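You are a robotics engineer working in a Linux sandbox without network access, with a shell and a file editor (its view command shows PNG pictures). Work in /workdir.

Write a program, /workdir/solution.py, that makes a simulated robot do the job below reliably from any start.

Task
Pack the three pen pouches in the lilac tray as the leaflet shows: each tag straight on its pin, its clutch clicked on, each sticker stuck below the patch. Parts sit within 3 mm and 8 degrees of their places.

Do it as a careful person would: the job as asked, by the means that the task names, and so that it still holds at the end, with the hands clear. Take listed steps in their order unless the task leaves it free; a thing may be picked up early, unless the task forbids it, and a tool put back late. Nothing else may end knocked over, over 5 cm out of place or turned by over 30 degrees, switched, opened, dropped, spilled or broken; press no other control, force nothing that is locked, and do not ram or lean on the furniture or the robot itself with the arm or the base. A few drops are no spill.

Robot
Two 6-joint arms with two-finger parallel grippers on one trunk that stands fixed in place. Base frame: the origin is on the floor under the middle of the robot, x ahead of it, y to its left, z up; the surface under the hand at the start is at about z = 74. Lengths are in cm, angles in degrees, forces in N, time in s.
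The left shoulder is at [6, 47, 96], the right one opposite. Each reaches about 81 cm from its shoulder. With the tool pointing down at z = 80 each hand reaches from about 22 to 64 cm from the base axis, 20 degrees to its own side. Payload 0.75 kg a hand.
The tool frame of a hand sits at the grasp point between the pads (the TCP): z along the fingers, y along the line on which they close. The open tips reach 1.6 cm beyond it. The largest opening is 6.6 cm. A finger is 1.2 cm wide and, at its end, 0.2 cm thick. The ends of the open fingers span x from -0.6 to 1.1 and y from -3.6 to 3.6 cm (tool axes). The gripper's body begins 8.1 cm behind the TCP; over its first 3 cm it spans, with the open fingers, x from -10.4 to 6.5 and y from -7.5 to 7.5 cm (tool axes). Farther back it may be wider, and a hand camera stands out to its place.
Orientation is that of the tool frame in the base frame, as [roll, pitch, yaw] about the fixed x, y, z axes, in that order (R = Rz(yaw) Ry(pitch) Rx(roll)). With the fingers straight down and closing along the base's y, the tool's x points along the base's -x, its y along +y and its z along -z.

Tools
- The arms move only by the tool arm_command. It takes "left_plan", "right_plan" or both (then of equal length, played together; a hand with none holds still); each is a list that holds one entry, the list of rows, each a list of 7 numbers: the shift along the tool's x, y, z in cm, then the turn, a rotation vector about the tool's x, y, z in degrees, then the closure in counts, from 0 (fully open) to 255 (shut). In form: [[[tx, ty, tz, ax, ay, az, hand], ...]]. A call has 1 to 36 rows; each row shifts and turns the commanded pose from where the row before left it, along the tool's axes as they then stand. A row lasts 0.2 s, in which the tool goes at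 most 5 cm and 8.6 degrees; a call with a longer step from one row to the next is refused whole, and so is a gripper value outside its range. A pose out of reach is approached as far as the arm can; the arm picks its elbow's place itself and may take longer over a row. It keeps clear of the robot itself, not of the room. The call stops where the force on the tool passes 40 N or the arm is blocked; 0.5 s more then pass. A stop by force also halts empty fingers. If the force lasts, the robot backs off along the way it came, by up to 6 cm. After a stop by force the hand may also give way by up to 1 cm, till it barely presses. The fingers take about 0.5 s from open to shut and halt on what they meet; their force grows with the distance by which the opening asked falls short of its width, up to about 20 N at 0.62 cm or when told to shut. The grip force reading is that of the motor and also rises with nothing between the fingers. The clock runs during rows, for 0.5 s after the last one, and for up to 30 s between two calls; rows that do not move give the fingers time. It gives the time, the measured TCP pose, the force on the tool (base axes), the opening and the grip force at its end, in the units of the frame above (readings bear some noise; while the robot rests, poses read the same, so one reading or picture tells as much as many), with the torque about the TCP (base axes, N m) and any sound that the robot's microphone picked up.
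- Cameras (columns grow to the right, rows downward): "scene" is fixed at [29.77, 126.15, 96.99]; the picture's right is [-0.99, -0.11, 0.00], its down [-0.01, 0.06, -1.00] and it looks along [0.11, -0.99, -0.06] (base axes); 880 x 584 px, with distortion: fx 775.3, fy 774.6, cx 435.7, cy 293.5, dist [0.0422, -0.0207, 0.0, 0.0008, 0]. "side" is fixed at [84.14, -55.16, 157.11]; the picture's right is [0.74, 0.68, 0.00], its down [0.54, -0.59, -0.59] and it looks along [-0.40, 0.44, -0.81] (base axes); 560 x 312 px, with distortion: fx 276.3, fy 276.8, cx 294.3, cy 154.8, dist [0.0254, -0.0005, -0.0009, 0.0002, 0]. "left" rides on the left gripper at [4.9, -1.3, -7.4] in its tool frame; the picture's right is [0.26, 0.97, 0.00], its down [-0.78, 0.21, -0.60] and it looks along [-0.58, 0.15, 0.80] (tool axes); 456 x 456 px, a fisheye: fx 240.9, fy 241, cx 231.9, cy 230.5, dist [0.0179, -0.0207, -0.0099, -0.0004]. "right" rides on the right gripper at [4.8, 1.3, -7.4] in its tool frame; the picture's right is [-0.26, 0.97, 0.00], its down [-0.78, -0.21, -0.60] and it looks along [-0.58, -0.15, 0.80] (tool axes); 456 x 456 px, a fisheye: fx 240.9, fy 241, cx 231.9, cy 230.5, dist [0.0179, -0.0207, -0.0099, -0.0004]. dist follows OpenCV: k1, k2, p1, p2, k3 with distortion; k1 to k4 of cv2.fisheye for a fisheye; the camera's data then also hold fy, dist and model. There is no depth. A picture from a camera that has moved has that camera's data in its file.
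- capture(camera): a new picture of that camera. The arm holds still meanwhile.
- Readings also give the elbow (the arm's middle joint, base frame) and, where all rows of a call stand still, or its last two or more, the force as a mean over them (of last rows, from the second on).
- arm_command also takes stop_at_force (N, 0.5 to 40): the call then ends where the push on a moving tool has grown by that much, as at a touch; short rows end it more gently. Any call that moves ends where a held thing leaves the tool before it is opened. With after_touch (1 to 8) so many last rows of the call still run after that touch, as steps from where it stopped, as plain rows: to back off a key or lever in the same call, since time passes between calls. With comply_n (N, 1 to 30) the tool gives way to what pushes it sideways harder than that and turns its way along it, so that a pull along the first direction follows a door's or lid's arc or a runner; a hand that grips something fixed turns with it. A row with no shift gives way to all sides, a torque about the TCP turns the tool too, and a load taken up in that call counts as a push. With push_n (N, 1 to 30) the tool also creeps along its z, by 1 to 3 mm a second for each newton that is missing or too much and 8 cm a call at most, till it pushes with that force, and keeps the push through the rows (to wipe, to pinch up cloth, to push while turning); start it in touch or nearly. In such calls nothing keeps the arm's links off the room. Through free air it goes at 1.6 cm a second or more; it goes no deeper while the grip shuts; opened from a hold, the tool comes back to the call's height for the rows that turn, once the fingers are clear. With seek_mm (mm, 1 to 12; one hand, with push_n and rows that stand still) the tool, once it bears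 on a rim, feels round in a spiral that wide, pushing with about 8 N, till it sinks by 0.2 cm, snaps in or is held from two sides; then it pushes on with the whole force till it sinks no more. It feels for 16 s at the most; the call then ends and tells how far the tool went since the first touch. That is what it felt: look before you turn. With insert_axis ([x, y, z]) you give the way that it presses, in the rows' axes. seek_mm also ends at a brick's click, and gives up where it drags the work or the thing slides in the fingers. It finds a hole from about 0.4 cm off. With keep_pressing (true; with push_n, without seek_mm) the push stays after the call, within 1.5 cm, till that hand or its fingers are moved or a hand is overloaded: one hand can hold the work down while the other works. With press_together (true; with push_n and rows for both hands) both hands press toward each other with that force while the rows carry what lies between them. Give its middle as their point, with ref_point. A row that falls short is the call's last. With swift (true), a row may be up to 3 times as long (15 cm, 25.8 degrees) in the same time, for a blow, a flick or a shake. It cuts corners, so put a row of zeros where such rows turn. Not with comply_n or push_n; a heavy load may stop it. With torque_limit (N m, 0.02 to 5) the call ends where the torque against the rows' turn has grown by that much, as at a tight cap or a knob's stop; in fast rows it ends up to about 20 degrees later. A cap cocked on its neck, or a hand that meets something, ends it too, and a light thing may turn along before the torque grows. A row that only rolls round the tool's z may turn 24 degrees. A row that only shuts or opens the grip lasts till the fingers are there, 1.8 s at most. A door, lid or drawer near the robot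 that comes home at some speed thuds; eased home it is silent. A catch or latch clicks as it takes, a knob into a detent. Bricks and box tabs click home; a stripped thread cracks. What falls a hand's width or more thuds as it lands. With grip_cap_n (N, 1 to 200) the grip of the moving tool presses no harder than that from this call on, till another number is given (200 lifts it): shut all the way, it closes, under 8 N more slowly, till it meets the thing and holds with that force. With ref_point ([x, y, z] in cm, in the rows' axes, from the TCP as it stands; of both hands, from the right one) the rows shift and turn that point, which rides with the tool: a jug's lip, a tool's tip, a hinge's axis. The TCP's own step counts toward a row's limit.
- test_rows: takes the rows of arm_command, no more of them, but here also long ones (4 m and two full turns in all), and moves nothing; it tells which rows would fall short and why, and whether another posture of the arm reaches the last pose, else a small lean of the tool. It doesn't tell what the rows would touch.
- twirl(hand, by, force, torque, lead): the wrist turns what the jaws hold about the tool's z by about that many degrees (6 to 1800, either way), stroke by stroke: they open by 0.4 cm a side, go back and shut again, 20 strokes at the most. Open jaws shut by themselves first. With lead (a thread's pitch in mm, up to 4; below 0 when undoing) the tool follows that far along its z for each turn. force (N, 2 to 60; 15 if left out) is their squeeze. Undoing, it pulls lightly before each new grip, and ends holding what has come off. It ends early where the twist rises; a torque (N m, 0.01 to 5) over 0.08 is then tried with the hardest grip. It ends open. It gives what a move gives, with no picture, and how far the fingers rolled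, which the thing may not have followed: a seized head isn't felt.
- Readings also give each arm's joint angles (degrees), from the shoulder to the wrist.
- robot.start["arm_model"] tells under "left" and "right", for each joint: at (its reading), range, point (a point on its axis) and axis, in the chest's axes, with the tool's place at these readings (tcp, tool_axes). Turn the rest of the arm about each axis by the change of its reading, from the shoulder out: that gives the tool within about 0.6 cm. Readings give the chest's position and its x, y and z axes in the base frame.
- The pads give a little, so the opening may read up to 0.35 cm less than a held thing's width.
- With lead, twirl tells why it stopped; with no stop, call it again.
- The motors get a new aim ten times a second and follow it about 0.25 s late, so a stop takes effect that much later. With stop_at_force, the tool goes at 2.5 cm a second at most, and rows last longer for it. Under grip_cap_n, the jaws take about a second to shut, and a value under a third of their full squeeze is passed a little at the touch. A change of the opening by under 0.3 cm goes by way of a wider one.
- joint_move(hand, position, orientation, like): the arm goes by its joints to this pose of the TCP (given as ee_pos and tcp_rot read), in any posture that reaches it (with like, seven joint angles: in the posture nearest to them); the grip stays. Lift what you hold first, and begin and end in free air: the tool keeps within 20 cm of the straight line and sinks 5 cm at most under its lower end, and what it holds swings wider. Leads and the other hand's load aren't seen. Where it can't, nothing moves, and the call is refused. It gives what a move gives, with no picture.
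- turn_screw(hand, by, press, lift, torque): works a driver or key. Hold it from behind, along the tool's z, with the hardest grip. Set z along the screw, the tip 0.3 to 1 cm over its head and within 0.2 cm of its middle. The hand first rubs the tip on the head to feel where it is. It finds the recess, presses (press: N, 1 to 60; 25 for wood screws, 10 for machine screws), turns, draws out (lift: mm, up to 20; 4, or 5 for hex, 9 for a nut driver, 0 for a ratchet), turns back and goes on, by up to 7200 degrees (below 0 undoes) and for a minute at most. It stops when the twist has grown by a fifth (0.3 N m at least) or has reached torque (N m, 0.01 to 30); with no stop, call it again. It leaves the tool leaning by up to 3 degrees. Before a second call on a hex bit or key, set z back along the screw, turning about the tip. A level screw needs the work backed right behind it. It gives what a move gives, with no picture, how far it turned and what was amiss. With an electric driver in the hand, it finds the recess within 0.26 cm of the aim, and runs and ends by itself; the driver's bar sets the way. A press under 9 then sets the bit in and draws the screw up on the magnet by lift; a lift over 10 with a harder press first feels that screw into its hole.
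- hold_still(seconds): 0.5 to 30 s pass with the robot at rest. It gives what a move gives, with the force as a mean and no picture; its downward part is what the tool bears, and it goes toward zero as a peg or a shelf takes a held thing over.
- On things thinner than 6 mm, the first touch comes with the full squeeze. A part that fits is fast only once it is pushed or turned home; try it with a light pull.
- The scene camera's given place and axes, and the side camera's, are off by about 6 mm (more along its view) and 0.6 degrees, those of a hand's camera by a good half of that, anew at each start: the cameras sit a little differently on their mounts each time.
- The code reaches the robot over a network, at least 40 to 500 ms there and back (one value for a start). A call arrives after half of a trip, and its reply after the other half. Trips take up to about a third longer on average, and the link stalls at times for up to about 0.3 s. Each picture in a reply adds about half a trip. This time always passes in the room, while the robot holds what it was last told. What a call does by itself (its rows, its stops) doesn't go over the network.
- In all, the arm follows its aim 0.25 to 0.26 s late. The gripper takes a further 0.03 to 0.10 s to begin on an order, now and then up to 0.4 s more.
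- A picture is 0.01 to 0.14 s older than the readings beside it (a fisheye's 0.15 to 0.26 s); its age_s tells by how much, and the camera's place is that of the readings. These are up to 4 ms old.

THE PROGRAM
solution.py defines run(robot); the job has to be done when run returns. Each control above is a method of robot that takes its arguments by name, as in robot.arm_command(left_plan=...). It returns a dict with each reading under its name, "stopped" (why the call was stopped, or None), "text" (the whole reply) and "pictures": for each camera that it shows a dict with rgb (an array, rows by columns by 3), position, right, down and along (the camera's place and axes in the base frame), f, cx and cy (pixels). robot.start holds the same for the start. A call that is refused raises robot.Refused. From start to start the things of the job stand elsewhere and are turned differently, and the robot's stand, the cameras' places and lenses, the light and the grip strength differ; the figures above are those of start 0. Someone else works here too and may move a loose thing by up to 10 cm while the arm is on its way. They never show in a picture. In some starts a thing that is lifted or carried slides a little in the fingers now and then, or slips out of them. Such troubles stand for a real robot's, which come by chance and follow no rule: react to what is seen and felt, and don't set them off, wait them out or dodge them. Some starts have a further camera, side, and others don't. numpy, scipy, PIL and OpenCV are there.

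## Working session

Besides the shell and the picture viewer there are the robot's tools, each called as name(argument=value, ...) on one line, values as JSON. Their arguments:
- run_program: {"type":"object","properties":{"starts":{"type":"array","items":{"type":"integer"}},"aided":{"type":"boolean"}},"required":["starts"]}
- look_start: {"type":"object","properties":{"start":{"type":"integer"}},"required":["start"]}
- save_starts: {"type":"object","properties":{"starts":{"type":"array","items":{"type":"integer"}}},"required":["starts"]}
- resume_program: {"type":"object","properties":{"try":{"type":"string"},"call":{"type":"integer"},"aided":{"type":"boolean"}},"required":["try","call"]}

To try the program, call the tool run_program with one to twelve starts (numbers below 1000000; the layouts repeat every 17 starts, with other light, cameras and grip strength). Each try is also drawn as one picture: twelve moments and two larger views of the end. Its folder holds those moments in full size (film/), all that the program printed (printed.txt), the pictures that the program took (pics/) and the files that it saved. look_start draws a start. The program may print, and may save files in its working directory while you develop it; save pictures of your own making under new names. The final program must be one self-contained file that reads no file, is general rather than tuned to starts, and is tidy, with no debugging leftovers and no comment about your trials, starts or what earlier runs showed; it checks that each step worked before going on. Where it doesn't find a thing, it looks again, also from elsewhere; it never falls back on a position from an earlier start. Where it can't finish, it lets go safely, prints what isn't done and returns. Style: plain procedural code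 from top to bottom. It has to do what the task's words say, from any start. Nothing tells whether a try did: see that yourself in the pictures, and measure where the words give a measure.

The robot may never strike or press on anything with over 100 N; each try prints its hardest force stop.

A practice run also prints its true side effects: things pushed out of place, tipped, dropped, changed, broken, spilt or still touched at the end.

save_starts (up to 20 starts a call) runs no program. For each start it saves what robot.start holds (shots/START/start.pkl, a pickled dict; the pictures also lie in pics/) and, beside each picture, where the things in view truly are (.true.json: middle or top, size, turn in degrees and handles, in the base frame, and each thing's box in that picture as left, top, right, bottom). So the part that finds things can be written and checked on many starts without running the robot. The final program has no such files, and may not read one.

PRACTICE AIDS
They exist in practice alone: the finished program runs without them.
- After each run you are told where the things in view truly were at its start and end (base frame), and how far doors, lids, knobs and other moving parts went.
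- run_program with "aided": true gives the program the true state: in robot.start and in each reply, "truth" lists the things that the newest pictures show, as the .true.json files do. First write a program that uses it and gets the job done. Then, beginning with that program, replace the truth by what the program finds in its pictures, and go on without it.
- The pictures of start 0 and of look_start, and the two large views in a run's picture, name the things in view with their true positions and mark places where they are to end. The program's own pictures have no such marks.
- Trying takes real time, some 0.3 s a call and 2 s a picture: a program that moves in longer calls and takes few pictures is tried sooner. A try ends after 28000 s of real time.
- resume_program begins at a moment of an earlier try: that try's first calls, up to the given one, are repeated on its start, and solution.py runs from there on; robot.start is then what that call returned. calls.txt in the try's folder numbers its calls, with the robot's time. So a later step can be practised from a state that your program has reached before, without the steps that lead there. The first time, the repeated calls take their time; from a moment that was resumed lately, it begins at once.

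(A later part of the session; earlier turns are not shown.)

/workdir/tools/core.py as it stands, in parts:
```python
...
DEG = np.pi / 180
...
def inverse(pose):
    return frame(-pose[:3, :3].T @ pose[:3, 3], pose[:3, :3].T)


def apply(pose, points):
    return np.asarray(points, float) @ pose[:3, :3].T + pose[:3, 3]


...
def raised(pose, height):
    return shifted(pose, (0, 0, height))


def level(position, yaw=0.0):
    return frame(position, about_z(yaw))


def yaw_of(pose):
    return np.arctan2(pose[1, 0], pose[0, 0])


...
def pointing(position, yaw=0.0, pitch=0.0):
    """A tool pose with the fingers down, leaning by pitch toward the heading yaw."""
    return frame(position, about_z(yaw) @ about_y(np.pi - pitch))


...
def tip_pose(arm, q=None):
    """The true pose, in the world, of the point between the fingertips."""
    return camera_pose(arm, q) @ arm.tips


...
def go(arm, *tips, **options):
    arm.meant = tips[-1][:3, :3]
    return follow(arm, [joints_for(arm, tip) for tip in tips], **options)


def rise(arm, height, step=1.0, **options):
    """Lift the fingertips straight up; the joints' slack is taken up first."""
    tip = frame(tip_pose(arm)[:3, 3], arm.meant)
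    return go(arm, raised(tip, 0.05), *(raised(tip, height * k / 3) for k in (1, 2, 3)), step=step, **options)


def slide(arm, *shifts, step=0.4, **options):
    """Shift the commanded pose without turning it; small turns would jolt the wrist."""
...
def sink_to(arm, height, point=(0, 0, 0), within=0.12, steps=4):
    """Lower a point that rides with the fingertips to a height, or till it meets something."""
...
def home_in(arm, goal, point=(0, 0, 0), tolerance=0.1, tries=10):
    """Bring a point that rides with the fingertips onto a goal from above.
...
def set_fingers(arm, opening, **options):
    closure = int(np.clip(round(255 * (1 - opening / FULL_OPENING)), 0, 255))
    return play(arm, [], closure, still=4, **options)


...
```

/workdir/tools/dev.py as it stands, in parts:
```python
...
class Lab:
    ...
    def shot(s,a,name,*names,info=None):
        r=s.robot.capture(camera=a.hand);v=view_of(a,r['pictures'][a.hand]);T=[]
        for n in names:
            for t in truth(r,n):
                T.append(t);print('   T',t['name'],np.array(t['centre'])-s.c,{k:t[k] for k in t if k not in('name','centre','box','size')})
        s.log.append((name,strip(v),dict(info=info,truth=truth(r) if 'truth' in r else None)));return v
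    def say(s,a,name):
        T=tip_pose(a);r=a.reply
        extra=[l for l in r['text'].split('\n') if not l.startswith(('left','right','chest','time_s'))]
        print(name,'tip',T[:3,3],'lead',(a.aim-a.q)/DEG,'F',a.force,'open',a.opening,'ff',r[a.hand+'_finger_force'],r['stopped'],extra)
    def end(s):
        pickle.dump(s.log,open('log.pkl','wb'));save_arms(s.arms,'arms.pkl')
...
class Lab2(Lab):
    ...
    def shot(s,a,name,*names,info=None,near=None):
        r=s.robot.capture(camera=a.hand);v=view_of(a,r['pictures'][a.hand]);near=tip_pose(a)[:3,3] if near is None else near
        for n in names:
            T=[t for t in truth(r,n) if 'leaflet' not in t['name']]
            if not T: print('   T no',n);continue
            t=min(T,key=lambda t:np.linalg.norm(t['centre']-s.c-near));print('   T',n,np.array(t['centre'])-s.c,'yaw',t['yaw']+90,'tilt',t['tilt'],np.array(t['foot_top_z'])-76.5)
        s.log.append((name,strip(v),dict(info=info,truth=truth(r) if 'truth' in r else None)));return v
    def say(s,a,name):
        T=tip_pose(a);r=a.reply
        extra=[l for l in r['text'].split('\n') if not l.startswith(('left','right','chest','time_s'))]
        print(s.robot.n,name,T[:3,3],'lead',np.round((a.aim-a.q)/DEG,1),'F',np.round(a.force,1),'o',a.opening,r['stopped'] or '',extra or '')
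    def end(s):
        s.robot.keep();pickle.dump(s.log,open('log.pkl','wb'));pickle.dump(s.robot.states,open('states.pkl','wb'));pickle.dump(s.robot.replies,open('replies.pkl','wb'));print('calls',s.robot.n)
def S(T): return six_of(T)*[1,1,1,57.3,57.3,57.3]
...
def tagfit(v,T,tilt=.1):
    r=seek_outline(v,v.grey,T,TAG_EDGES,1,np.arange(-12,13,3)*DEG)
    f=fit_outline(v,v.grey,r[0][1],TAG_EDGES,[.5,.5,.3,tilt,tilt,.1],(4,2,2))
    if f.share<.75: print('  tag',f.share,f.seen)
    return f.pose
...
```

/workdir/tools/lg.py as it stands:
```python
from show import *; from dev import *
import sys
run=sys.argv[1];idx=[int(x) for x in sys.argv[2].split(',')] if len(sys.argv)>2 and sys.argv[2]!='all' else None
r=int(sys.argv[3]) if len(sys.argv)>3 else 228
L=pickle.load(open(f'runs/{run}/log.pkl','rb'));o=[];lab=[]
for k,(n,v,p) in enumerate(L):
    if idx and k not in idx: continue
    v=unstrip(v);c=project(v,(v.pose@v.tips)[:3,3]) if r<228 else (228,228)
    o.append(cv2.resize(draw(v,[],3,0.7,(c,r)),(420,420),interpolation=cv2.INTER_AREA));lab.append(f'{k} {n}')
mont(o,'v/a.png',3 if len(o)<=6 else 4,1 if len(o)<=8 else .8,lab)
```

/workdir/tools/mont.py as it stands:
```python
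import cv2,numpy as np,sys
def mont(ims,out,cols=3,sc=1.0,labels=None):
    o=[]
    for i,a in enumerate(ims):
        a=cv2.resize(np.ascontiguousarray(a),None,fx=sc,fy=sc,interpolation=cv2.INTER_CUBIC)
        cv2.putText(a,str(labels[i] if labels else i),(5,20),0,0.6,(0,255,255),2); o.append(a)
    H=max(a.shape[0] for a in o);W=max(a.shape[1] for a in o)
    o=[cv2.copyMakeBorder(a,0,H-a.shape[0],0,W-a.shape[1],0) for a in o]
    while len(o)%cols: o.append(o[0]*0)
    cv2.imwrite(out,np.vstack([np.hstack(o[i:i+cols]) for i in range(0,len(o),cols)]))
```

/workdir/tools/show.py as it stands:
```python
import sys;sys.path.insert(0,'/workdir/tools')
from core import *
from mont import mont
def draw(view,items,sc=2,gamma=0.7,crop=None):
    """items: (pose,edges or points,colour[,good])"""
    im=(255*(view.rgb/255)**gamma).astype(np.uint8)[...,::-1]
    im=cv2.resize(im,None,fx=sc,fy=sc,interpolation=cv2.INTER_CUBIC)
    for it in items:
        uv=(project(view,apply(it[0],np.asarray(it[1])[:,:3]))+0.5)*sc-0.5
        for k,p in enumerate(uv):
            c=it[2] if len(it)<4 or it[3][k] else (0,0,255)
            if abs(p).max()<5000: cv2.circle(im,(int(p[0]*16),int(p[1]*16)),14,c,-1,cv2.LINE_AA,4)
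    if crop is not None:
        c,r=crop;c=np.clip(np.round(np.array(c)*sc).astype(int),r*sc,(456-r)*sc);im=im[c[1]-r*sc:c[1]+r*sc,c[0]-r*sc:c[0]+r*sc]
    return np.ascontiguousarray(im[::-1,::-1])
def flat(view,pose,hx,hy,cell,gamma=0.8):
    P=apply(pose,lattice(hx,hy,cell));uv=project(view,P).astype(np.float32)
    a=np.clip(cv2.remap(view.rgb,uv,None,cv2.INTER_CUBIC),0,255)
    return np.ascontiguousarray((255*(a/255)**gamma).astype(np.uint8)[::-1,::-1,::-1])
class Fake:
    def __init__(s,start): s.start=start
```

resume_program(try="024_start0", call=125, aided=true)

```text
start 0: the program ran to its end; ended at 307 s after 30 calls; force stops 0; side effects: none; picture: runs/025_start0/film.png
truly, at the start (base frame, cm): black pen pouch middle [42.1, 14.0, 77.0], turned -88.0 degrees; small hang tag middle [35.9, -31.5, 76.2], turned -87.0 degrees; domed sticker middle [35.9, -46.1, 76.3], turned -90.0 degrees; blue pen pouch middle [42.5, 5.5, 77.0], turned -91.0 degrees; small hang tag middle [42.5, -31.5, 76.2], turned -94.0 degrees; domed sticker middle [42.5, -46.1, 76.3], turned -90.0 degrees; red pen pouch middle [47.0, 30.0, 76.1], turned -83.0 degrees; small hang tag middle [49.1, -31.5, 76.2], turned -88.0 degrees; domed sticker middle [49.1, -46.1, 76.3], turned -90.0 degrees; pin clutch middle [45.8, -39.8, 75.5], turned 151.0 degrees; pin clutch middle [31.9, -47.5, 75.5], turned 128.0 degrees; pin clutch middle [59.0, -52.7, 74.6], turned -105.0 degrees; lilac packing tray middle [43.3, -12.5, 75.7], turned -90.0 degrees; green work board middle [42.5, -12.5, 75.0], turned -90.0 degrees
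truly, at the end (base frame, cm): black pen pouch middle [42.1, 14.0, 77.0], turned -88.0 degrees; small hang tag middle [35.9, -31.5, 76.2], turned -87.0 degrees; domed sticker middle [35.9, -46.1, 76.3], turned -90.0 degrees; blue pen pouch middle [43.5, -12.3, 77.4], turned -90.0 degrees; small hang tag middle [48.5, -12.3, 78.6], turned -91.0 degrees; domed sticker middle [38.3, -12.4, 78.6], turned -90.0 degrees; red pen pouch middle [47.0, 30.0, 76.1], turned -83.0 degrees; small hang tag middle [49.1, -31.5, 76.2], turned -88.0 degrees; domed sticker middle [49.1, -46.1, 76.3], turned -90.0 degrees; pin clutch middle [49.7, -12.3, 79.3], turned 150.0 degrees; pin clutch middle [31.9, -47.5, 75.5], turned 129.0 degrees; pin clutch middle [59.0, -52.7, 74.6], turned -105.0 degrees; lilac packing tray middle [43.4, -12.5, 75.7], turned -90.0 degrees; green work board middle [42.5, -12.5, 75.0], turned -90.0 degrees; blue work board middle [53.0, -12.5, 53.1], turned -90.0 degrees; tagging leaflet middle [76.0, -7.2, 87.3], turned -101.0 degrees
126 open [6.49 0.08 2.53] lead [-0.3  0.1  1.2 -1.  -0.8  0.4] F [0.4 1.1 3.7] o 2.98  
   T clutch [6.4 0.  2.8] yaw 240.0 tilt 0 [2.2 3.5]
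[ -0.86 -33.72  -0.12   0.     0.     0.  ]
135 down [ -0.83 -33.76  -0.34] lead [-0.7  0.5 -0.1 -1.7 -0.4  0.6] F [-1.3  1.2  3.1] o 4.79  
136 shut [ -0.84 -33.69  -0.43] lead [-0.8  0.4 -0.1 -1.8 -0.4  0.6] F [-2.8  1.1  3.5] o 3.25  
   T sticker [ -0.8 -33.6  -0.2] yaw 0.0 tilt 0 [-0.4 -0.1]
[-0.04 -0.02 -0.08 -0.46 -1.4   0.19]
138 risen [ -0.47 -33.93   0.52] lead [-0.3 -0.9 -0.5 -1.8 -0.3  1.1] F [ 1.3  0.2 -5.5] o 3.25  
139 risen [ -0.52 -33.69   1.06] lead [-0.1 -0.9 -0.6 -1.7 -0.1  1.1] F [ 0.3 -0.3 -6.1] o 3.25  
140 risen [ -0.42 -33.73   1.72] lead [-0.2 -0.8 -0.6 -1.5  0.1  0.9] F [ 1.3 -0.7 -6. ] o 3.25  
   T sticker [ -0.6 -33.6   3.8] yaw 0.0 tilt 1 [3.7 4. ]
[-0.05 -0.02 -0.07 -0.58 -0.99  0.19]
   T sticker [-4.3 -0.2  4.2] yaw 0.0 tilt 1 [4.  4.4]
  patch 0.72 0.7142857142857143
[ 0.15  0.02  1.99  0.01  0.   -0.24]
[-0.04 -0.03 -0.08  0.15 -1.86  0.2 ]
147 [-0.06 -0.05  0.59] [-4.98  0.03  2.64] lead [-0.4  0.5  0.7 -0.6 -0.6  0.1] F [-0.1  0.4  3.2] o 3.25  
148 [-0.04 -0.04  0.29] [-4.96  0.03  2.34] lead [-0.4  0.4  0.7 -0.6 -0.5  0.1] F [0.4 1.3 3.3] o 3.25  
149 [-0.1  -0.08  0.09] [-5.02 -0.01  2.14] lead [-0.4  0.6  0.5 -0.7 -0.5  0.1] F [0.9 1.4 3.5] o 3.25  
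150 [-0.08 -0.06 -0.04] [-5.    0.01  2.01] lead [-0.4  0.7  0.5 -0.7 -0.5  0.1] F [0.1 0.8 4.5] o 3.25  
151 [-0.07 -0.06 -0.04] [-4.99  0.02  2.01] lead [-0.4  1.   0.5 -0.7 -0.9  0.1] F [-3.1 -2.7  8.3] o 3.25  
   T sticker [-4.9  0.   2.2] yaw -1.0 tilt 1 [2.  2.3]
153 open [-4.95  0.06  1.76] lead [-0.4  0.7  0.5 -0.8 -0.3  0.2] F [-0.8  0.5  5.3] o 4.75  
   T sticker [-5.   0.1  2.1] yaw 0.0 tilt 0 [2.  2.3]
[-5.14 -0.08  0.3  -0.06  0.78 -0.38]
calls 155
```

```bash
cd /workdir; R=$(ls runs | tail -1); python3 tools/lg.py $R all 130; head -12 runs/$R/printed.txt
```

```text
126 open [6.49 0.08 2.53] lead [-0.3  0.1  1.2 -1.  -0.8  0.4] F [0.4 1.1 3.7] o 2.98  
   T clutch [6.4 0.  2.8] yaw 240.0 tilt 0 [2.2 3.5]
[ -0.86 -33.72  -0.12   0.     0.     0.  ]
135 down [ -0.83 -33.76  -0.34] lead [-0.7  0.5 -0.1 -1.7 -0.4  0.6] F [-1.3  1.2  3.1] o 4.79  
136 shut [ -0.84 -33.69  -0.43] lead [-0.8  0.4 -0.1 -1.8 -0.4  0.6] F [-2.8  1.1  3.5] o 3.25  
   T sticker [ -0.8 -33.6  -0.2] yaw 0.0 tilt 0 [-0.4 -0.1]
[-0.04 -0.02 -0.08 -0.46 -1.4   0.19]
138 risen [ -0.47 -33.93   0.52] lead [-0.3 -0.9 -0.5 -1.8 -0.3  1.1] F [ 1.3  0.2 -5.5] o 3.25  
139 risen [ -0.52 -33.69   1.06] lead [-0.1 -0.9 -0.6 -1.7 -0.1  1.1] F [ 0.3 -0.3 -6.1] o 3.25  
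140 risen [ -0.42 -33.73   1.72] lead [-0.2 -0.8 -0.6 -1.5  0.1  0.9] F [ 1.3 -0.7 -6. ] o 3.25  
   T sticker [ -0.6 -33.6   3.8] yaw 0.0 tilt 1 [3.7 4. ]
[-0.05 -0.02 -0.07 -0.58 -0.99  0.19]
```

View /workdir/v/a.png

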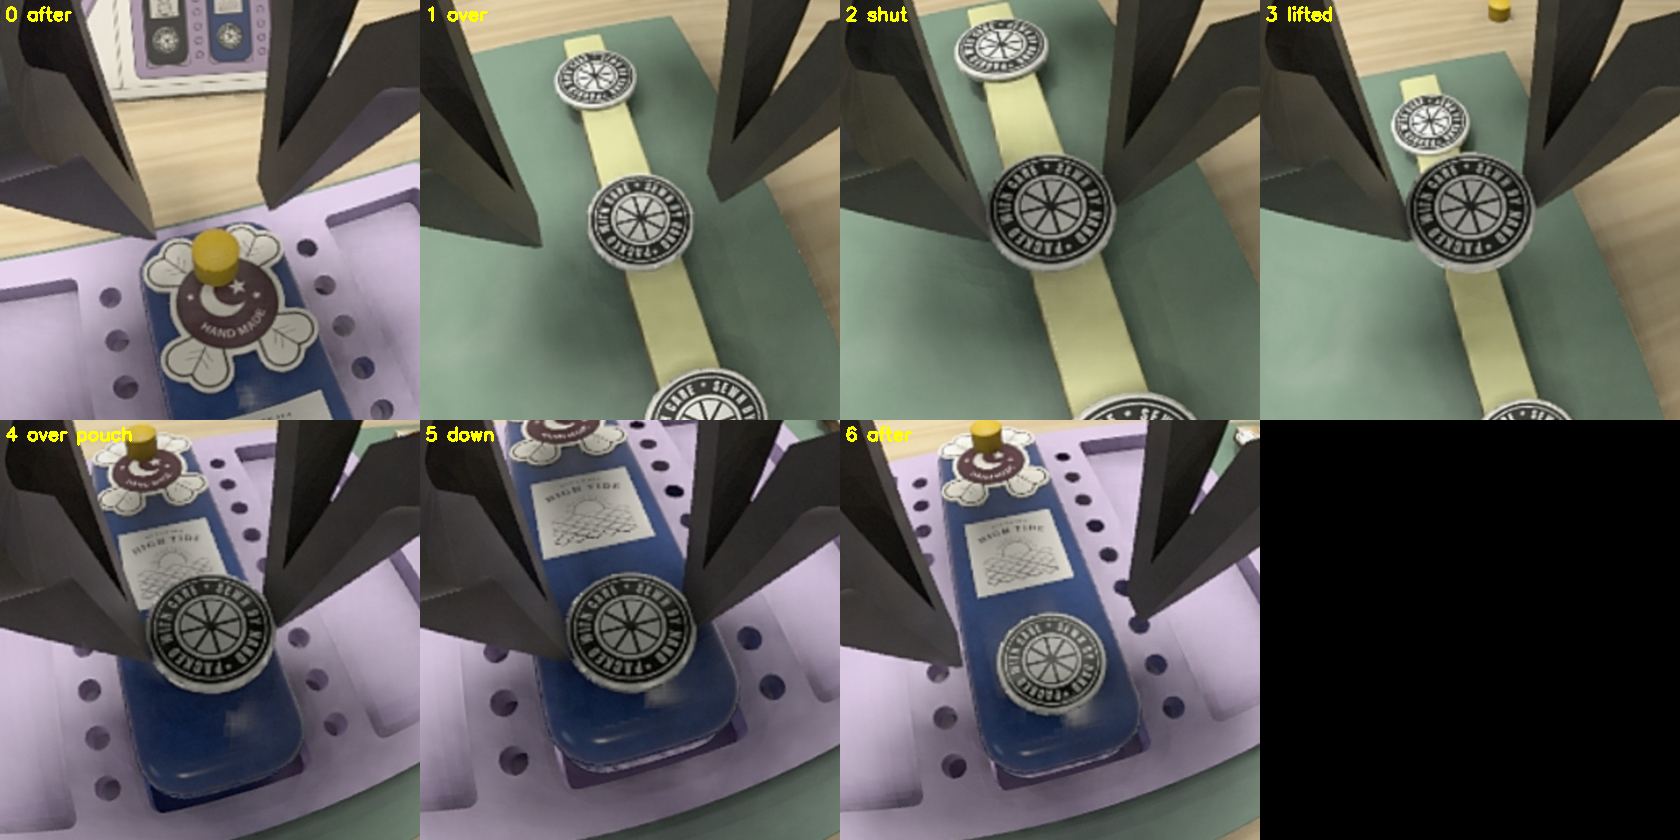

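View /workdir/runs/025_start0/film.png

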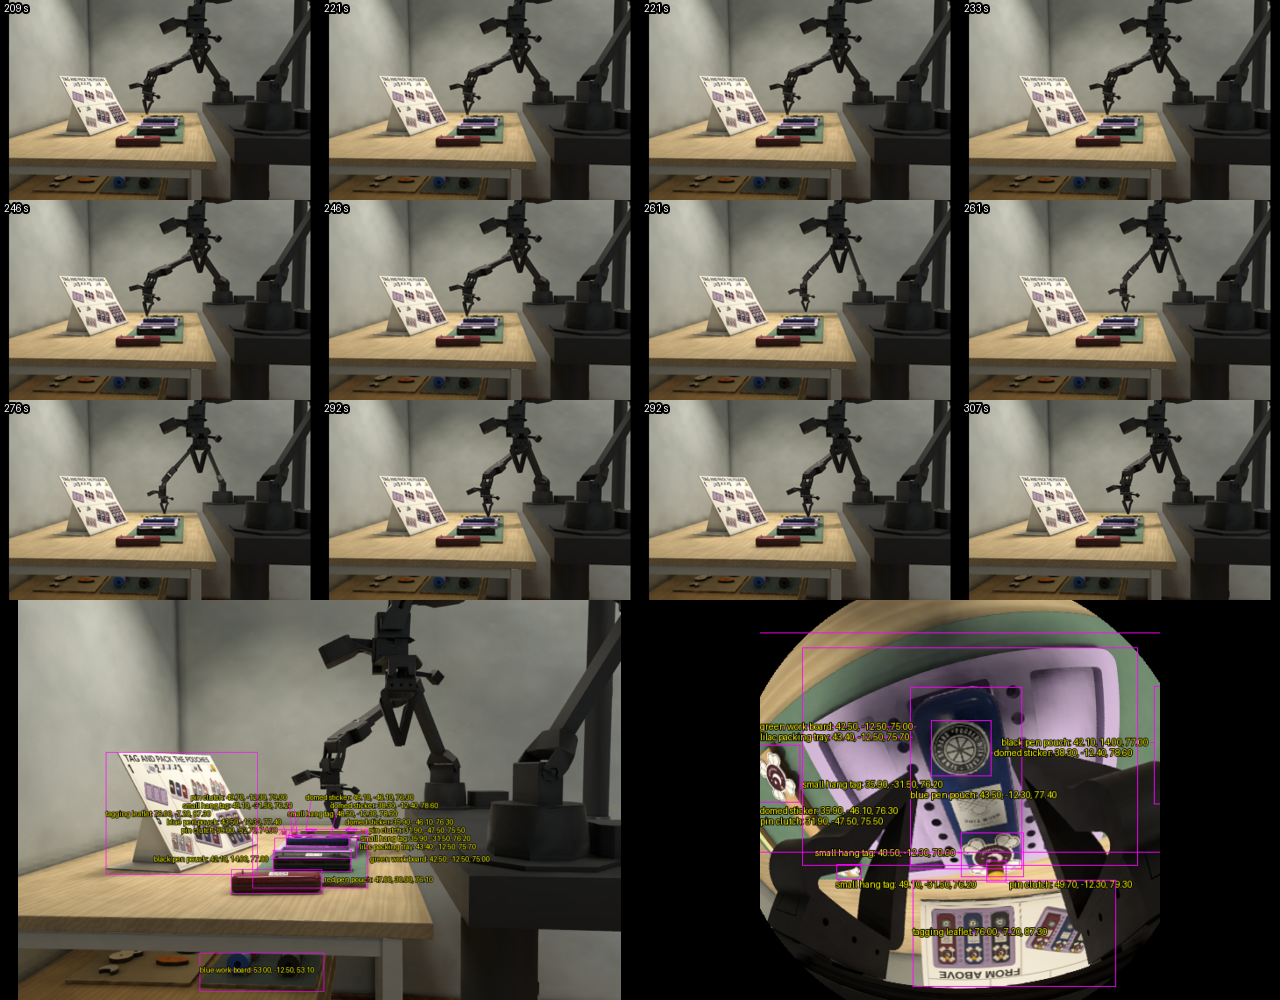

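```bash
cd /workdir
cat >> tools/dev.py <<'E'
def touch(a,low,point=(0,0,0),push=2.,step=.2):
    f0=a.force[2]
    for k in range(25):
        slide(a,(0,0,-step))
        if k==0: f0=max(f0,a.force[2]) if f0<0 else f0
        if a.force[2]>f0+push or apply(tip_pose(a),point)[2]<low: break
    return apply(tip_pose(a),point)[2]
E
cat > solution.py <<'E'
import sys;sys.path.insert(0,'/workdir/tools')
from dev import *
def run(robot):
    L=Lab2(robot,'025_start0',155);a=L.arms['right']
    T=level((-5,0.1,2.3));grip=pointing((0,0,-0.3),0,0);G=T@grip
    go(a,raised(G,2));home_in(a,G[:3,3]+(0,0,0.9));touch(a,2.0);set_fingers(a,0);L.say(a,'shut');rise(a,.8);L.say(a,'pull');L.shot(a,'pull','sticker','blue pen')
    touch(a,1.9);set_fingers(a,4.8);rise(a,4);L.shot(a,'after','sticker','blue pen')
    T=level((-7.4,-19,-0.3),3*DEG);grip=pointing((0.24,0,-0.3),0,0);G=T@grip
    go(a,raised(G,8),raised(G,3));set_fingers(a,5.4);T=tagfit(L.shot(a,'over tag'),T,.01);G=T@grip
    home_in(a,G[:3,3]+(0,0,0.8));sink_to(a,G[2,3]);set_fingers(a,0);rise(a,3)
    T=level((0,-26.5,-1.5));G=T@grip
    go(a,raised(G,4),raised(G,1.2));touch(a,-2);set_fingers(a,5.4);rise(a,2.5)
    for p in(0,20,35):
        T=tagfit(L.shot(a,'flat','hang tag'),T,.01);print(S(T));T=level(T[:3,3],yaw_of(T))
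        grip=pointing((0.24+.4*np.sin(p*DEG),0,-0.1+.5*np.sin(p*DEG)),0,p*DEG);G=T@grip
        go(a,raised(G,3),raised(G,2));home_in(a,G[:3,3]+(0,0,0.6));touch(a,-2);L.say(a,'down');set_fingers(a,0);L.say(a,'shut')
        rise(a,2.5);L.say(a,'risen');v=L.shot(a,'held','hang tag')
        if a.opening>3: print(S(grip@inverse(tip_pose(a))@tagfit(v,tip_pose(a)@inverse(grip))))
        go(a,raised(G,1.2));touch(a,-2);set_fingers(a,5.4);rise(a,2.5)
    L.end()
E
```

```text
(no output)
```

resume_program(try="025_start0", call=155, aided=true)

```text
start 0: the program crashed; ended at 363 s after 33 calls; force stops 0; side effects: none; picture: runs/026_start0/film.png
truly, at the start (base frame, cm): black pen pouch middle [42.1, 14.0, 77.0], turned -88.0 degrees; small hang tag middle [35.9, -31.5, 76.2], turned -87.0 degrees; domed sticker middle [35.9, -46.1, 76.3], turned -90.0 degrees; blue pen pouch middle [42.5, 5.5, 77.0], turned -91.0 degrees; small hang tag middle [42.5, -31.5, 76.2], turned -94.0 degrees; domed sticker middle [42.5, -46.1, 76.3], turned -90.0 degrees; red pen pouch middle [47.0, 30.0, 76.1], turned -83.0 degrees; small hang tag middle [49.1, -31.5, 76.2], turned -88.0 degrees; domed sticker middle [49.1, -46.1, 76.3], turned -90.0 degrees; pin clutch middle [45.8, -39.8, 75.5], turned 151.0 degrees; pin clutch middle [31.9, -47.5, 75.5], turned 128.0 degrees; pin clutch middle [59.0, -52.7, 74.6], turned -105.0 degrees; lilac packing tray middle [43.3, -12.5, 75.7], turned -90.0 degrees; green work board middle [42.5, -12.5, 75.0], turned -90.0 degrees
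truly, at the end (base frame, cm): black pen pouch middle [42.1, 14.0, 77.0], turned -88.0 degrees; small hang tag middle [36.1, -30.9, 76.2], turned -86.0 degrees; domed sticker middle [35.9, -46.1, 76.3], turned -90.0 degrees; blue pen pouch middle [43.5, -12.4, 77.4], turned -91.0 degrees; small hang tag middle [48.5, -12.3, 78.6], turned -100.0 degrees; domed sticker middle [38.5, -12.1, 78.6], turned -81.0 degrees; red pen pouch middle [47.0, 30.0, 76.1], turned -83.0 degrees; small hang tag middle [49.1, -31.5, 76.2], turned -88.0 degrees; domed sticker middle [49.1, -46.1, 76.3], turned -90.0 degrees; pin clutch middle [49.8, -12.5, 79.3], turned 150.0 degrees; pin clutch middle [31.9, -47.5, 75.5], turned 129.0 degrees; pin clutch middle [59.0, -52.7, 74.6], turned -105.0 degrees; green work board middle [42.5, -12.5, 75.0], turned -90.0 degrees; lilac packing tray middle [43.4, -12.5, 75.7], turned -90.0 degrees; blue work board middle [53.0, -12.5, 53.1], turned -90.0 degrees
163 shut [-5.07  0.02  1.96] lead [-0.4  0.7  0.5 -0.6 -0.6 -0.1] F [-1.6 -0.8  5.8] o 3.25  
164 pull [-5.07  0.19  3.05] lead [ 0.  -0.8 -0.3 -0.5 -0.1 -0.2] F [ 2.5  2.2 -5.4] o 3.24  
   T sticker [-5.   0.2  3.3] yaw 9.0 tilt 1 [3.1 3.4]
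   T blue pen [0.2 0.1 0.9] yaw -1.0 tilt 0 [-1.2  2.9]
   T sticker [-4.8  0.4  2.1] yaw 9.0 tilt 0 [2.  2.3]
   T blue pen [0.2 0.1 0.9] yaw -1.0 tilt 0 [-1.2  2.9]
   T hang tag [  5.8 -19.   -0.3] yaw 2.0 tilt 0 [-0.4 -0.3]
Traceback (most recent call last):
  File "solution.py", line 14, in run
    T=tagfit(L.shot(a,'flat','hang tag'),T,.01);print(S(T));T=level(T[:3,3],yaw_of(T))
  File "/workdir/tools/dev.py", line 73, in tagfit
    f=fit_outline(v,v.grey,r[0][1],TAG_EDGES,[.5,.5,.3,tilt,tilt,.1],(4,2,2))
                           ~^^^
IndexError: list index out of range
```

```bash
cd /workdir; R=$(ls runs | tail -1); python3 tools/lg.py $R 0,1,3,4,5,6,7,8 130; head -8 runs/$R/printed.txt
```

```text
163 shut [-5.07  0.02  1.96] lead [-0.4  0.7  0.5 -0.6 -0.6 -0.1] F [-1.6 -0.8  5.8] o 3.25  
164 pull [-5.07  0.19  3.05] lead [ 0.  -0.8 -0.3 -0.5 -0.1 -0.2] F [ 2.5  2.2 -5.4] o 3.24  
   T sticker [-5.   0.2  3.3] yaw 9.0 tilt 1 [3.1 3.4]
   T blue pen [0.2 0.1 0.9] yaw -1.0 tilt 0 [-1.2  2.9]
   T sticker [-4.8  0.4  2.1] yaw 9.0 tilt 0 [2.  2.3]
   T blue pen [0.2 0.1 0.9] yaw -1.0 tilt 0 [-1.2  2.9]
   T hang tag [  5.8 -19.   -0.3] yaw 2.0 tilt 0 [-0.4 -0.3]
Traceback (most recent call last):Traceback (most recent call last):
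  File "/workdir/tools/lg.py", line 5, in <module>
    L=pickle.load(open(f'runs/{run}/log.pkl','rb'));o=[];lab=[]
                  ~~~~^^^^^^^^^^^^^^^^^^^^^^^^^^^^
FileNotFoundError: [Errno 2] No such file or directory: 'runs/026_start0/log.pkl'
```

View /workdir/v/a.png

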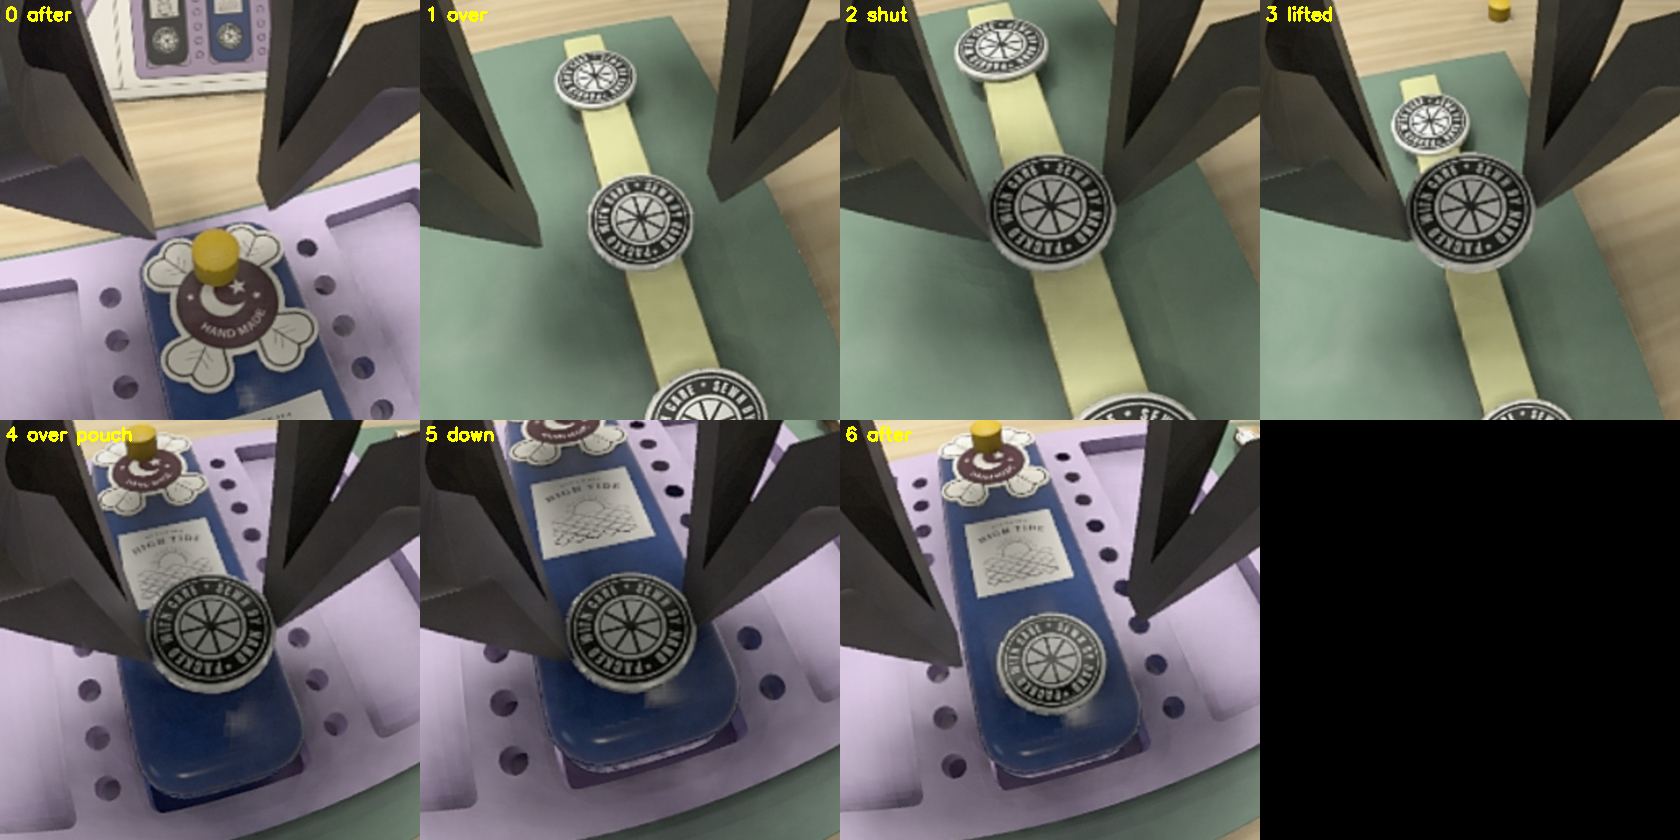

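```bash
cd /workdir; cat > tools/pv.py <<'E'
import sys,glob,cv2;sys.path.insert(0,'/workdir/tools')
from mont import mont
import numpy as np
fs=sorted(f for f in glob.glob(f'/workdir/runs/{sys.argv[1]}/pics/*.png') if 'scene' not in f and 'side' not in f)
a,b=(int(sys.argv[2]),int(sys.argv[3])) if len(sys.argv)>3 else (-8,None)
fs=fs[a:b or None][::int(sys.argv[4]) if len(sys.argv)>4 else 1]
mont([(255*(cv2.imread(f)[::-1,::-1]/255)**.75).astype(np.uint8) for f in fs],'/workdir/v/a.png',4,.85 if len(fs)<=8 else .7,[f.split('/')[-1][:-4] for f in fs])
E
python3 tools/pv.py 026_start0 -4 0; tail -34 runs/026_start0/calls.txt | tr '\n' ';'
```

```text
155 306.7 s capture;156 308.6 s arm_command;157 312.1 s arm_command;158 313.4 s arm_command;159 314.6 s arm_command;160 315.9 s arm_command;161 317.1 s arm_command;162 318.4 s arm_command;163 320.1 s arm_command;164 322.4 s arm_command;165 322.5 s capture;166 323.9 s arm_command;167 325.1 s arm_command;168 326.4 s arm_command;169 328.1 s arm_command;170 331.2 s arm_command;171 331.3 s capture;172 335.3 s arm_command;173 336.8 s arm_command;174 336.9 s capture;175 339.9 s arm_command;176 341.4 s arm_command;177 345.0 s arm_command;178 346.5 s arm_command;179 347.8 s arm_command;180 349.4 s arm_command;181 351.9 s arm_command;182 354.6 s arm_command;183 355.9 s arm_command;184 357.2 s arm_command;185 358.5 s arm_command;186 360.3 s arm_command;187 363.2 s arm_command;188 363.3 s capture;
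```

View /workdir/v/a.png

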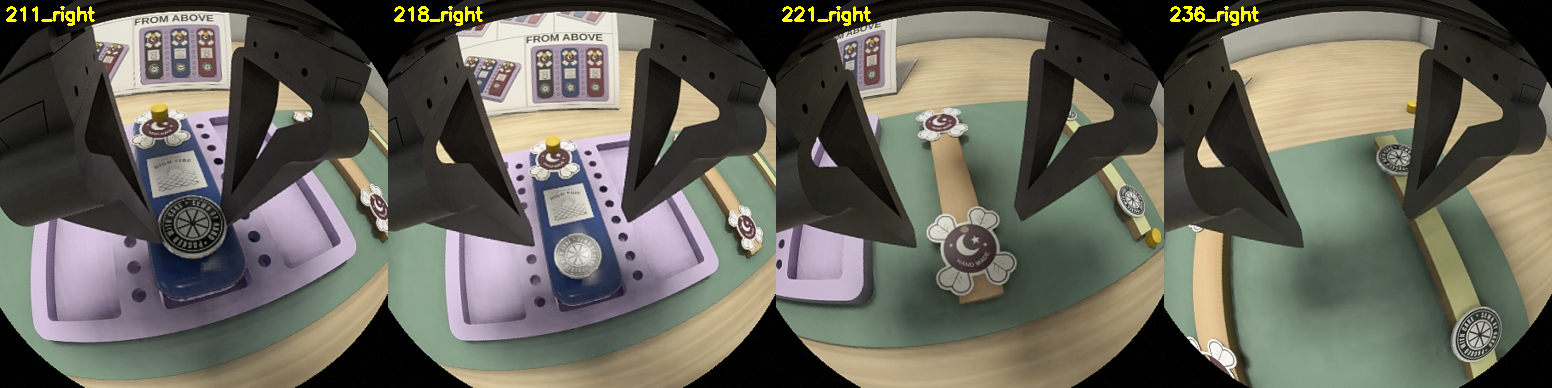

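```bash
cd /workdir; cat > solution.py <<'E'
import sys;sys.path.insert(0,'/workdir/tools')
from dev import *
def run(robot):
    L=Lab2(robot,'025_start0',155);a=L.arms['right']
    try: main(L,a)
    finally: L.end()
def main(L,a):
    T=level((-5,0.1,2.3));grip=pointing((0,0,-0.3),0,0);G=T@grip
    go(a,raised(G,2));home_in(a,G[:3,3]+(0,0,0.9));touch(a,2.0);set_fingers(a,0);L.say(a,'shut');L.shot(a,'shut','sticker','blue pen','hang tag')
    for k in range(8):
        slide(a,(0,0,.35));L.say(a,'pull')
        if k>2: L.shot(a,'pull','sticker','blue pen','hang tag')
    go(a,raised(G,1));touch(a,1.9);set_fingers(a,4.8);rise(a,4)
    T=level((-7.4,-19,-0.3),3*DEG);grip=pointing((0.24,0,-0.3),0,0);G=T@grip
    go(a,raised(G,8),raised(G,3));set_fingers(a,5.4);T=tagfit(L.shot(a,'over tag'),T,.01);G=T@grip;print(S(T))
    home_in(a,G[:3,3]+(0,0,0.8));sink_to(a,G[2,3]);L.say(a,'down');set_fingers(a,0);L.say(a,'shut');L.shot(a,'shut','hang tag');rise(a,3);L.say(a,'risen');L.shot(a,'risen','hang tag')
E
```

```text
(no output)
```

resume_program(try="025_start0", call=155, aided=true)

```text
start 0: the program ran to its end; ended at 367 s after 43 calls; force stops 0; side effects: swing tag is still touched; picture: runs/027_start0/film.png
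truly, at the start (base frame, cm): black pen pouch middle [42.1, 14.0, 77.0], turned -88.0 degrees; small hang tag middle [35.9, -31.5, 76.2], turned -87.0 degrees; domed sticker middle [35.9, -46.1, 76.3], turned -90.0 degrees; blue pen pouch middle [42.5, 5.5, 77.0], turned -91.0 degrees; small hang tag middle [42.5, -31.5, 76.2], turned -94.0 degrees; domed sticker middle [42.5, -46.1, 76.3], turned -90.0 degrees; red pen pouch middle [47.0, 30.0, 76.1], turned -83.0 degrees; small hang tag middle [49.1, -31.5, 76.2], turned -88.0 degrees; domed sticker middle [49.1, -46.1, 76.3], turned -90.0 degrees; pin clutch middle [45.8, -39.8, 75.5], turned 151.0 degrees; pin clutch middle [31.9, -47.5, 75.5], turned 128.0 degrees; pin clutch middle [59.0, -52.7, 74.6], turned -105.0 degrees; lilac packing tray middle [43.3, -12.5, 75.7], turned -90.0 degrees; green work board middle [42.5, -12.5, 75.0], turned -90.0 degrees
truly, at the end (base frame, cm): black pen pouch middle [42.1, 14.0, 77.0], turned -88.0 degrees; small hang tag middle [36.1, -31.6, 79.7], turned -86.0 degrees; domed sticker middle [35.9, -46.1, 76.3], turned -90.0 degrees; blue pen pouch middle [43.3, -12.6, 77.4], turned -90.0 degrees; small hang tag middle [48.2, -12.4, 78.6], turned -96.0 degrees; domed sticker middle [38.6, -12.5, 78.6], turned -80.0 degrees; red pen pouch middle [47.0, 30.0, 76.1], turned -83.0 degrees; small hang tag middle [49.1, -31.5, 76.2], turned -88.0 degrees; domed sticker middle [49.1, -46.1, 76.3], turned -90.0 degrees; pin clutch middle [49.6, -12.6, 79.3], turned 150.0 degrees; pin clutch middle [31.9, -47.5, 75.5], turned 129.0 degrees; pin clutch middle [59.0, -52.7, 74.6], turned -105.0 degrees; green work board middle [42.5, -12.5, 75.0], turned -90.0 degrees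; lilac packing tray middle [43.4, -12.5, 75.7], turned -90.0 degrees; blue work board middle [53.0, -12.5, 53.1], turned -90.0 degrees
163 shut [-5.03  0.08  1.96] lead [-0.4  0.6  0.5 -0.6 -0.5 -0.2] F [-1.1 -0.7  5.4] o 3.26  
   T sticker [-5.   0.1  2.1] yaw 9.0 tilt 0 [2.  2.3]
   T blue pen [0.2 0.1 0.9] yaw 0.0 tilt 0 [-1.2  3. ]
   T hang tag [5.2 0.3 2.1] yaw -8.0 tilt 0 [2.  2.1]
165 pull [-5.04  0.05  1.96] lead [-0.4  0.2  0.4 -0.6 -0.2 -0.2] F [-1.1 -0.3  2.5] o 3.26  
166 pull [-5.14 -0.03  1.95] lead [-0.4 -0.1  0.4 -0.5 -0.1 -0.2] F [1.1 2.  0.3] o 3.26  
167 pull [-5.28 -0.2   1.97] lead [-0.4 -0.5  0.3 -0.5 -0.2 -0.2] F [ 2.4  2.9 -2.3] o 3.26  
168 pull [-5.4  -0.32  2.  ] lead [-0.4 -0.8  0.2 -0.6 -0.2 -0.1] F [ 5.1  5.8 -4.4] o 3.26  
   T sticker [-5.3 -0.3  2.2] yaw 9.0 tilt 1 [2.  2.4]
   T blue pen [ 0.  -0.1  0.9] yaw 0.0 tilt 0 [-1.2  2.9]
   T hang tag [5.  0.1 2.1] yaw -7.0 tilt 0 [2.  2.1]
170 pull [-5.45 -0.4   2.25] lead [-0.4 -0.9  0.1 -0.5 -0.3 -0.1] F [ 4.4  5.4 -5.4] o 3.26  
   T sticker [-5.4 -0.4  2.5] yaw 9.0 tilt 2 [2.2 2.7]
   T blue pen [ 0.  -0.1  0.9] yaw 0.0 tilt 0 [-1.2  2.9]
   T hang tag [5.  0.1 2.1] yaw -7.0 tilt 0 [2.  2.1]
172 pull [-5.51 -0.43  2.47] lead [-0.4 -1.  -0.  -0.5 -0.1 -0.1] F [ 3.2  3.8 -5.3] o 3.26  
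   T sticker [-5.4 -0.5  2.7] yaw 9.0 tilt 2 [2.5 2.9]
   T blue pen [ 0.  -0.1  0.9] yaw 0.0 tilt 0 [-1.2  2.9]
   T hang tag [5.  0.1 2.1] yaw -7.0 tilt 0 [2.  2.1]
174 pull [-5.54 -0.47  2.86] lead [-0.4 -0.9 -0.1 -0.5 -0.2 -0.2] F [ 2.5  2.9 -6. ] o 3.26  
   T sticker [-5.5 -0.5  3.1] yaw 9.0 tilt 2 [2.9 3.3]
   T blue pen [ 0.  -0.1  0.9] yaw 0.0 tilt 0 [-1.2  2.9]
   T hang tag [5.  0.1 2.1] yaw -7.0 tilt 0 [2.  2.1]
176 pull [-5.6  -0.54  3.16] lead [-0.4 -0.9 -0.2 -0.5 -0.3 -0.2] F [ 0.7  1.1 -5.3] o 3.26  
   T sticker [-5.5 -0.6  3.4] yaw 9.0 tilt 2 [3.1 3.6]
   T blue pen [ 0.  -0.1  0.9] yaw 0.0 tilt 0 [-1.2  2.9]
   T hang tag [5.  0.1 2.1] yaw -7.0 tilt 0 [2.  2.1]
[ -7.45 -19.07  -0.37   0.09  -0.25   2.98]
194 down [ -7.27 -19.05  -0.77] lead [-0.7  0.8  0.1 -1.3 -0.3  0.4] F [0.2 1.  3.6] o 5.36  
195 shut [ -7.32 -19.08  -0.82] lead [-0.6  0.7  0.1 -1.5 -0.4  0.7] F [-1.   0.2  3.8] o 3.95  
   T hang tag [ -7.4 -19.   -0.3] yaw 3.0 tilt 3 [-0.5 -0.1]
197 risen [ -7.08 -19.12   2.64] lead [ 0.1 -0.3 -0.4 -1.3 -0.4  0.8] F [ 1.  -1.  -5.8] o 3.95  
   T hang tag [ -7.2 -19.1   3.2] yaw 4.0 tilt 3 [3.  3.4]
calls 198
```

```bash
cd /workdir; R=$(ls runs | tail -1); head -14 runs/$R/printed.txt
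```

```text
163 shut [-5.03  0.08  1.96] lead [-0.4  0.6  0.5 -0.6 -0.5 -0.2] F [-1.1 -0.7  5.4] o 3.26  
   T sticker [-5.   0.1  2.1] yaw 9.0 tilt 0 [2.  2.3]
   T blue pen [0.2 0.1 0.9] yaw 0.0 tilt 0 [-1.2  3. ]
   T hang tag [5.2 0.3 2.1] yaw -8.0 tilt 0 [2.  2.1]
165 pull [-5.04  0.05  1.96] lead [-0.4  0.2  0.4 -0.6 -0.2 -0.2] F [-1.1 -0.3  2.5] o 3.26  
166 pull [-5.14 -0.03  1.95] lead [-0.4 -0.1  0.4 -0.5 -0.1 -0.2] F [1.1 2.  0.3] o 3.26  
167 pull [-5.28 -0.2   1.97] lead [-0.4 -0.5  0.3 -0.5 -0.2 -0.2] F [ 2.4  2.9 -2.3] o 3.26  
168 pull [-5.4  -0.32  2.  ] lead [-0.4 -0.8  0.2 -0.6 -0.2 -0.1] F [ 5.1  5.8 -4.4] o 3.26  
   T sticker [-5.3 -0.3  2.2] yaw 9.0 tilt 1 [2.  2.4]
   T blue pen [ 0.  -0.1  0.9] yaw 0.0 tilt 0 [-1.2  2.9]
   T hang tag [5.  0.1 2.1] yaw -7.0 tilt 0 [2.  2.1]
170 pull [-5.45 -0.4   2.25] lead [-0.4 -0.9  0.1 -0.5 -0.3 -0.1] F [ 4.4  5.4 -5.4] o 3.26  
   T sticker [-5.4 -0.4  2.5] yaw 9.0 tilt 2 [2.2 2.7]
   T blue pen [ 0.  -0.1  0.9] yaw 0.0 tilt 0 [-1.2  2.9]
```

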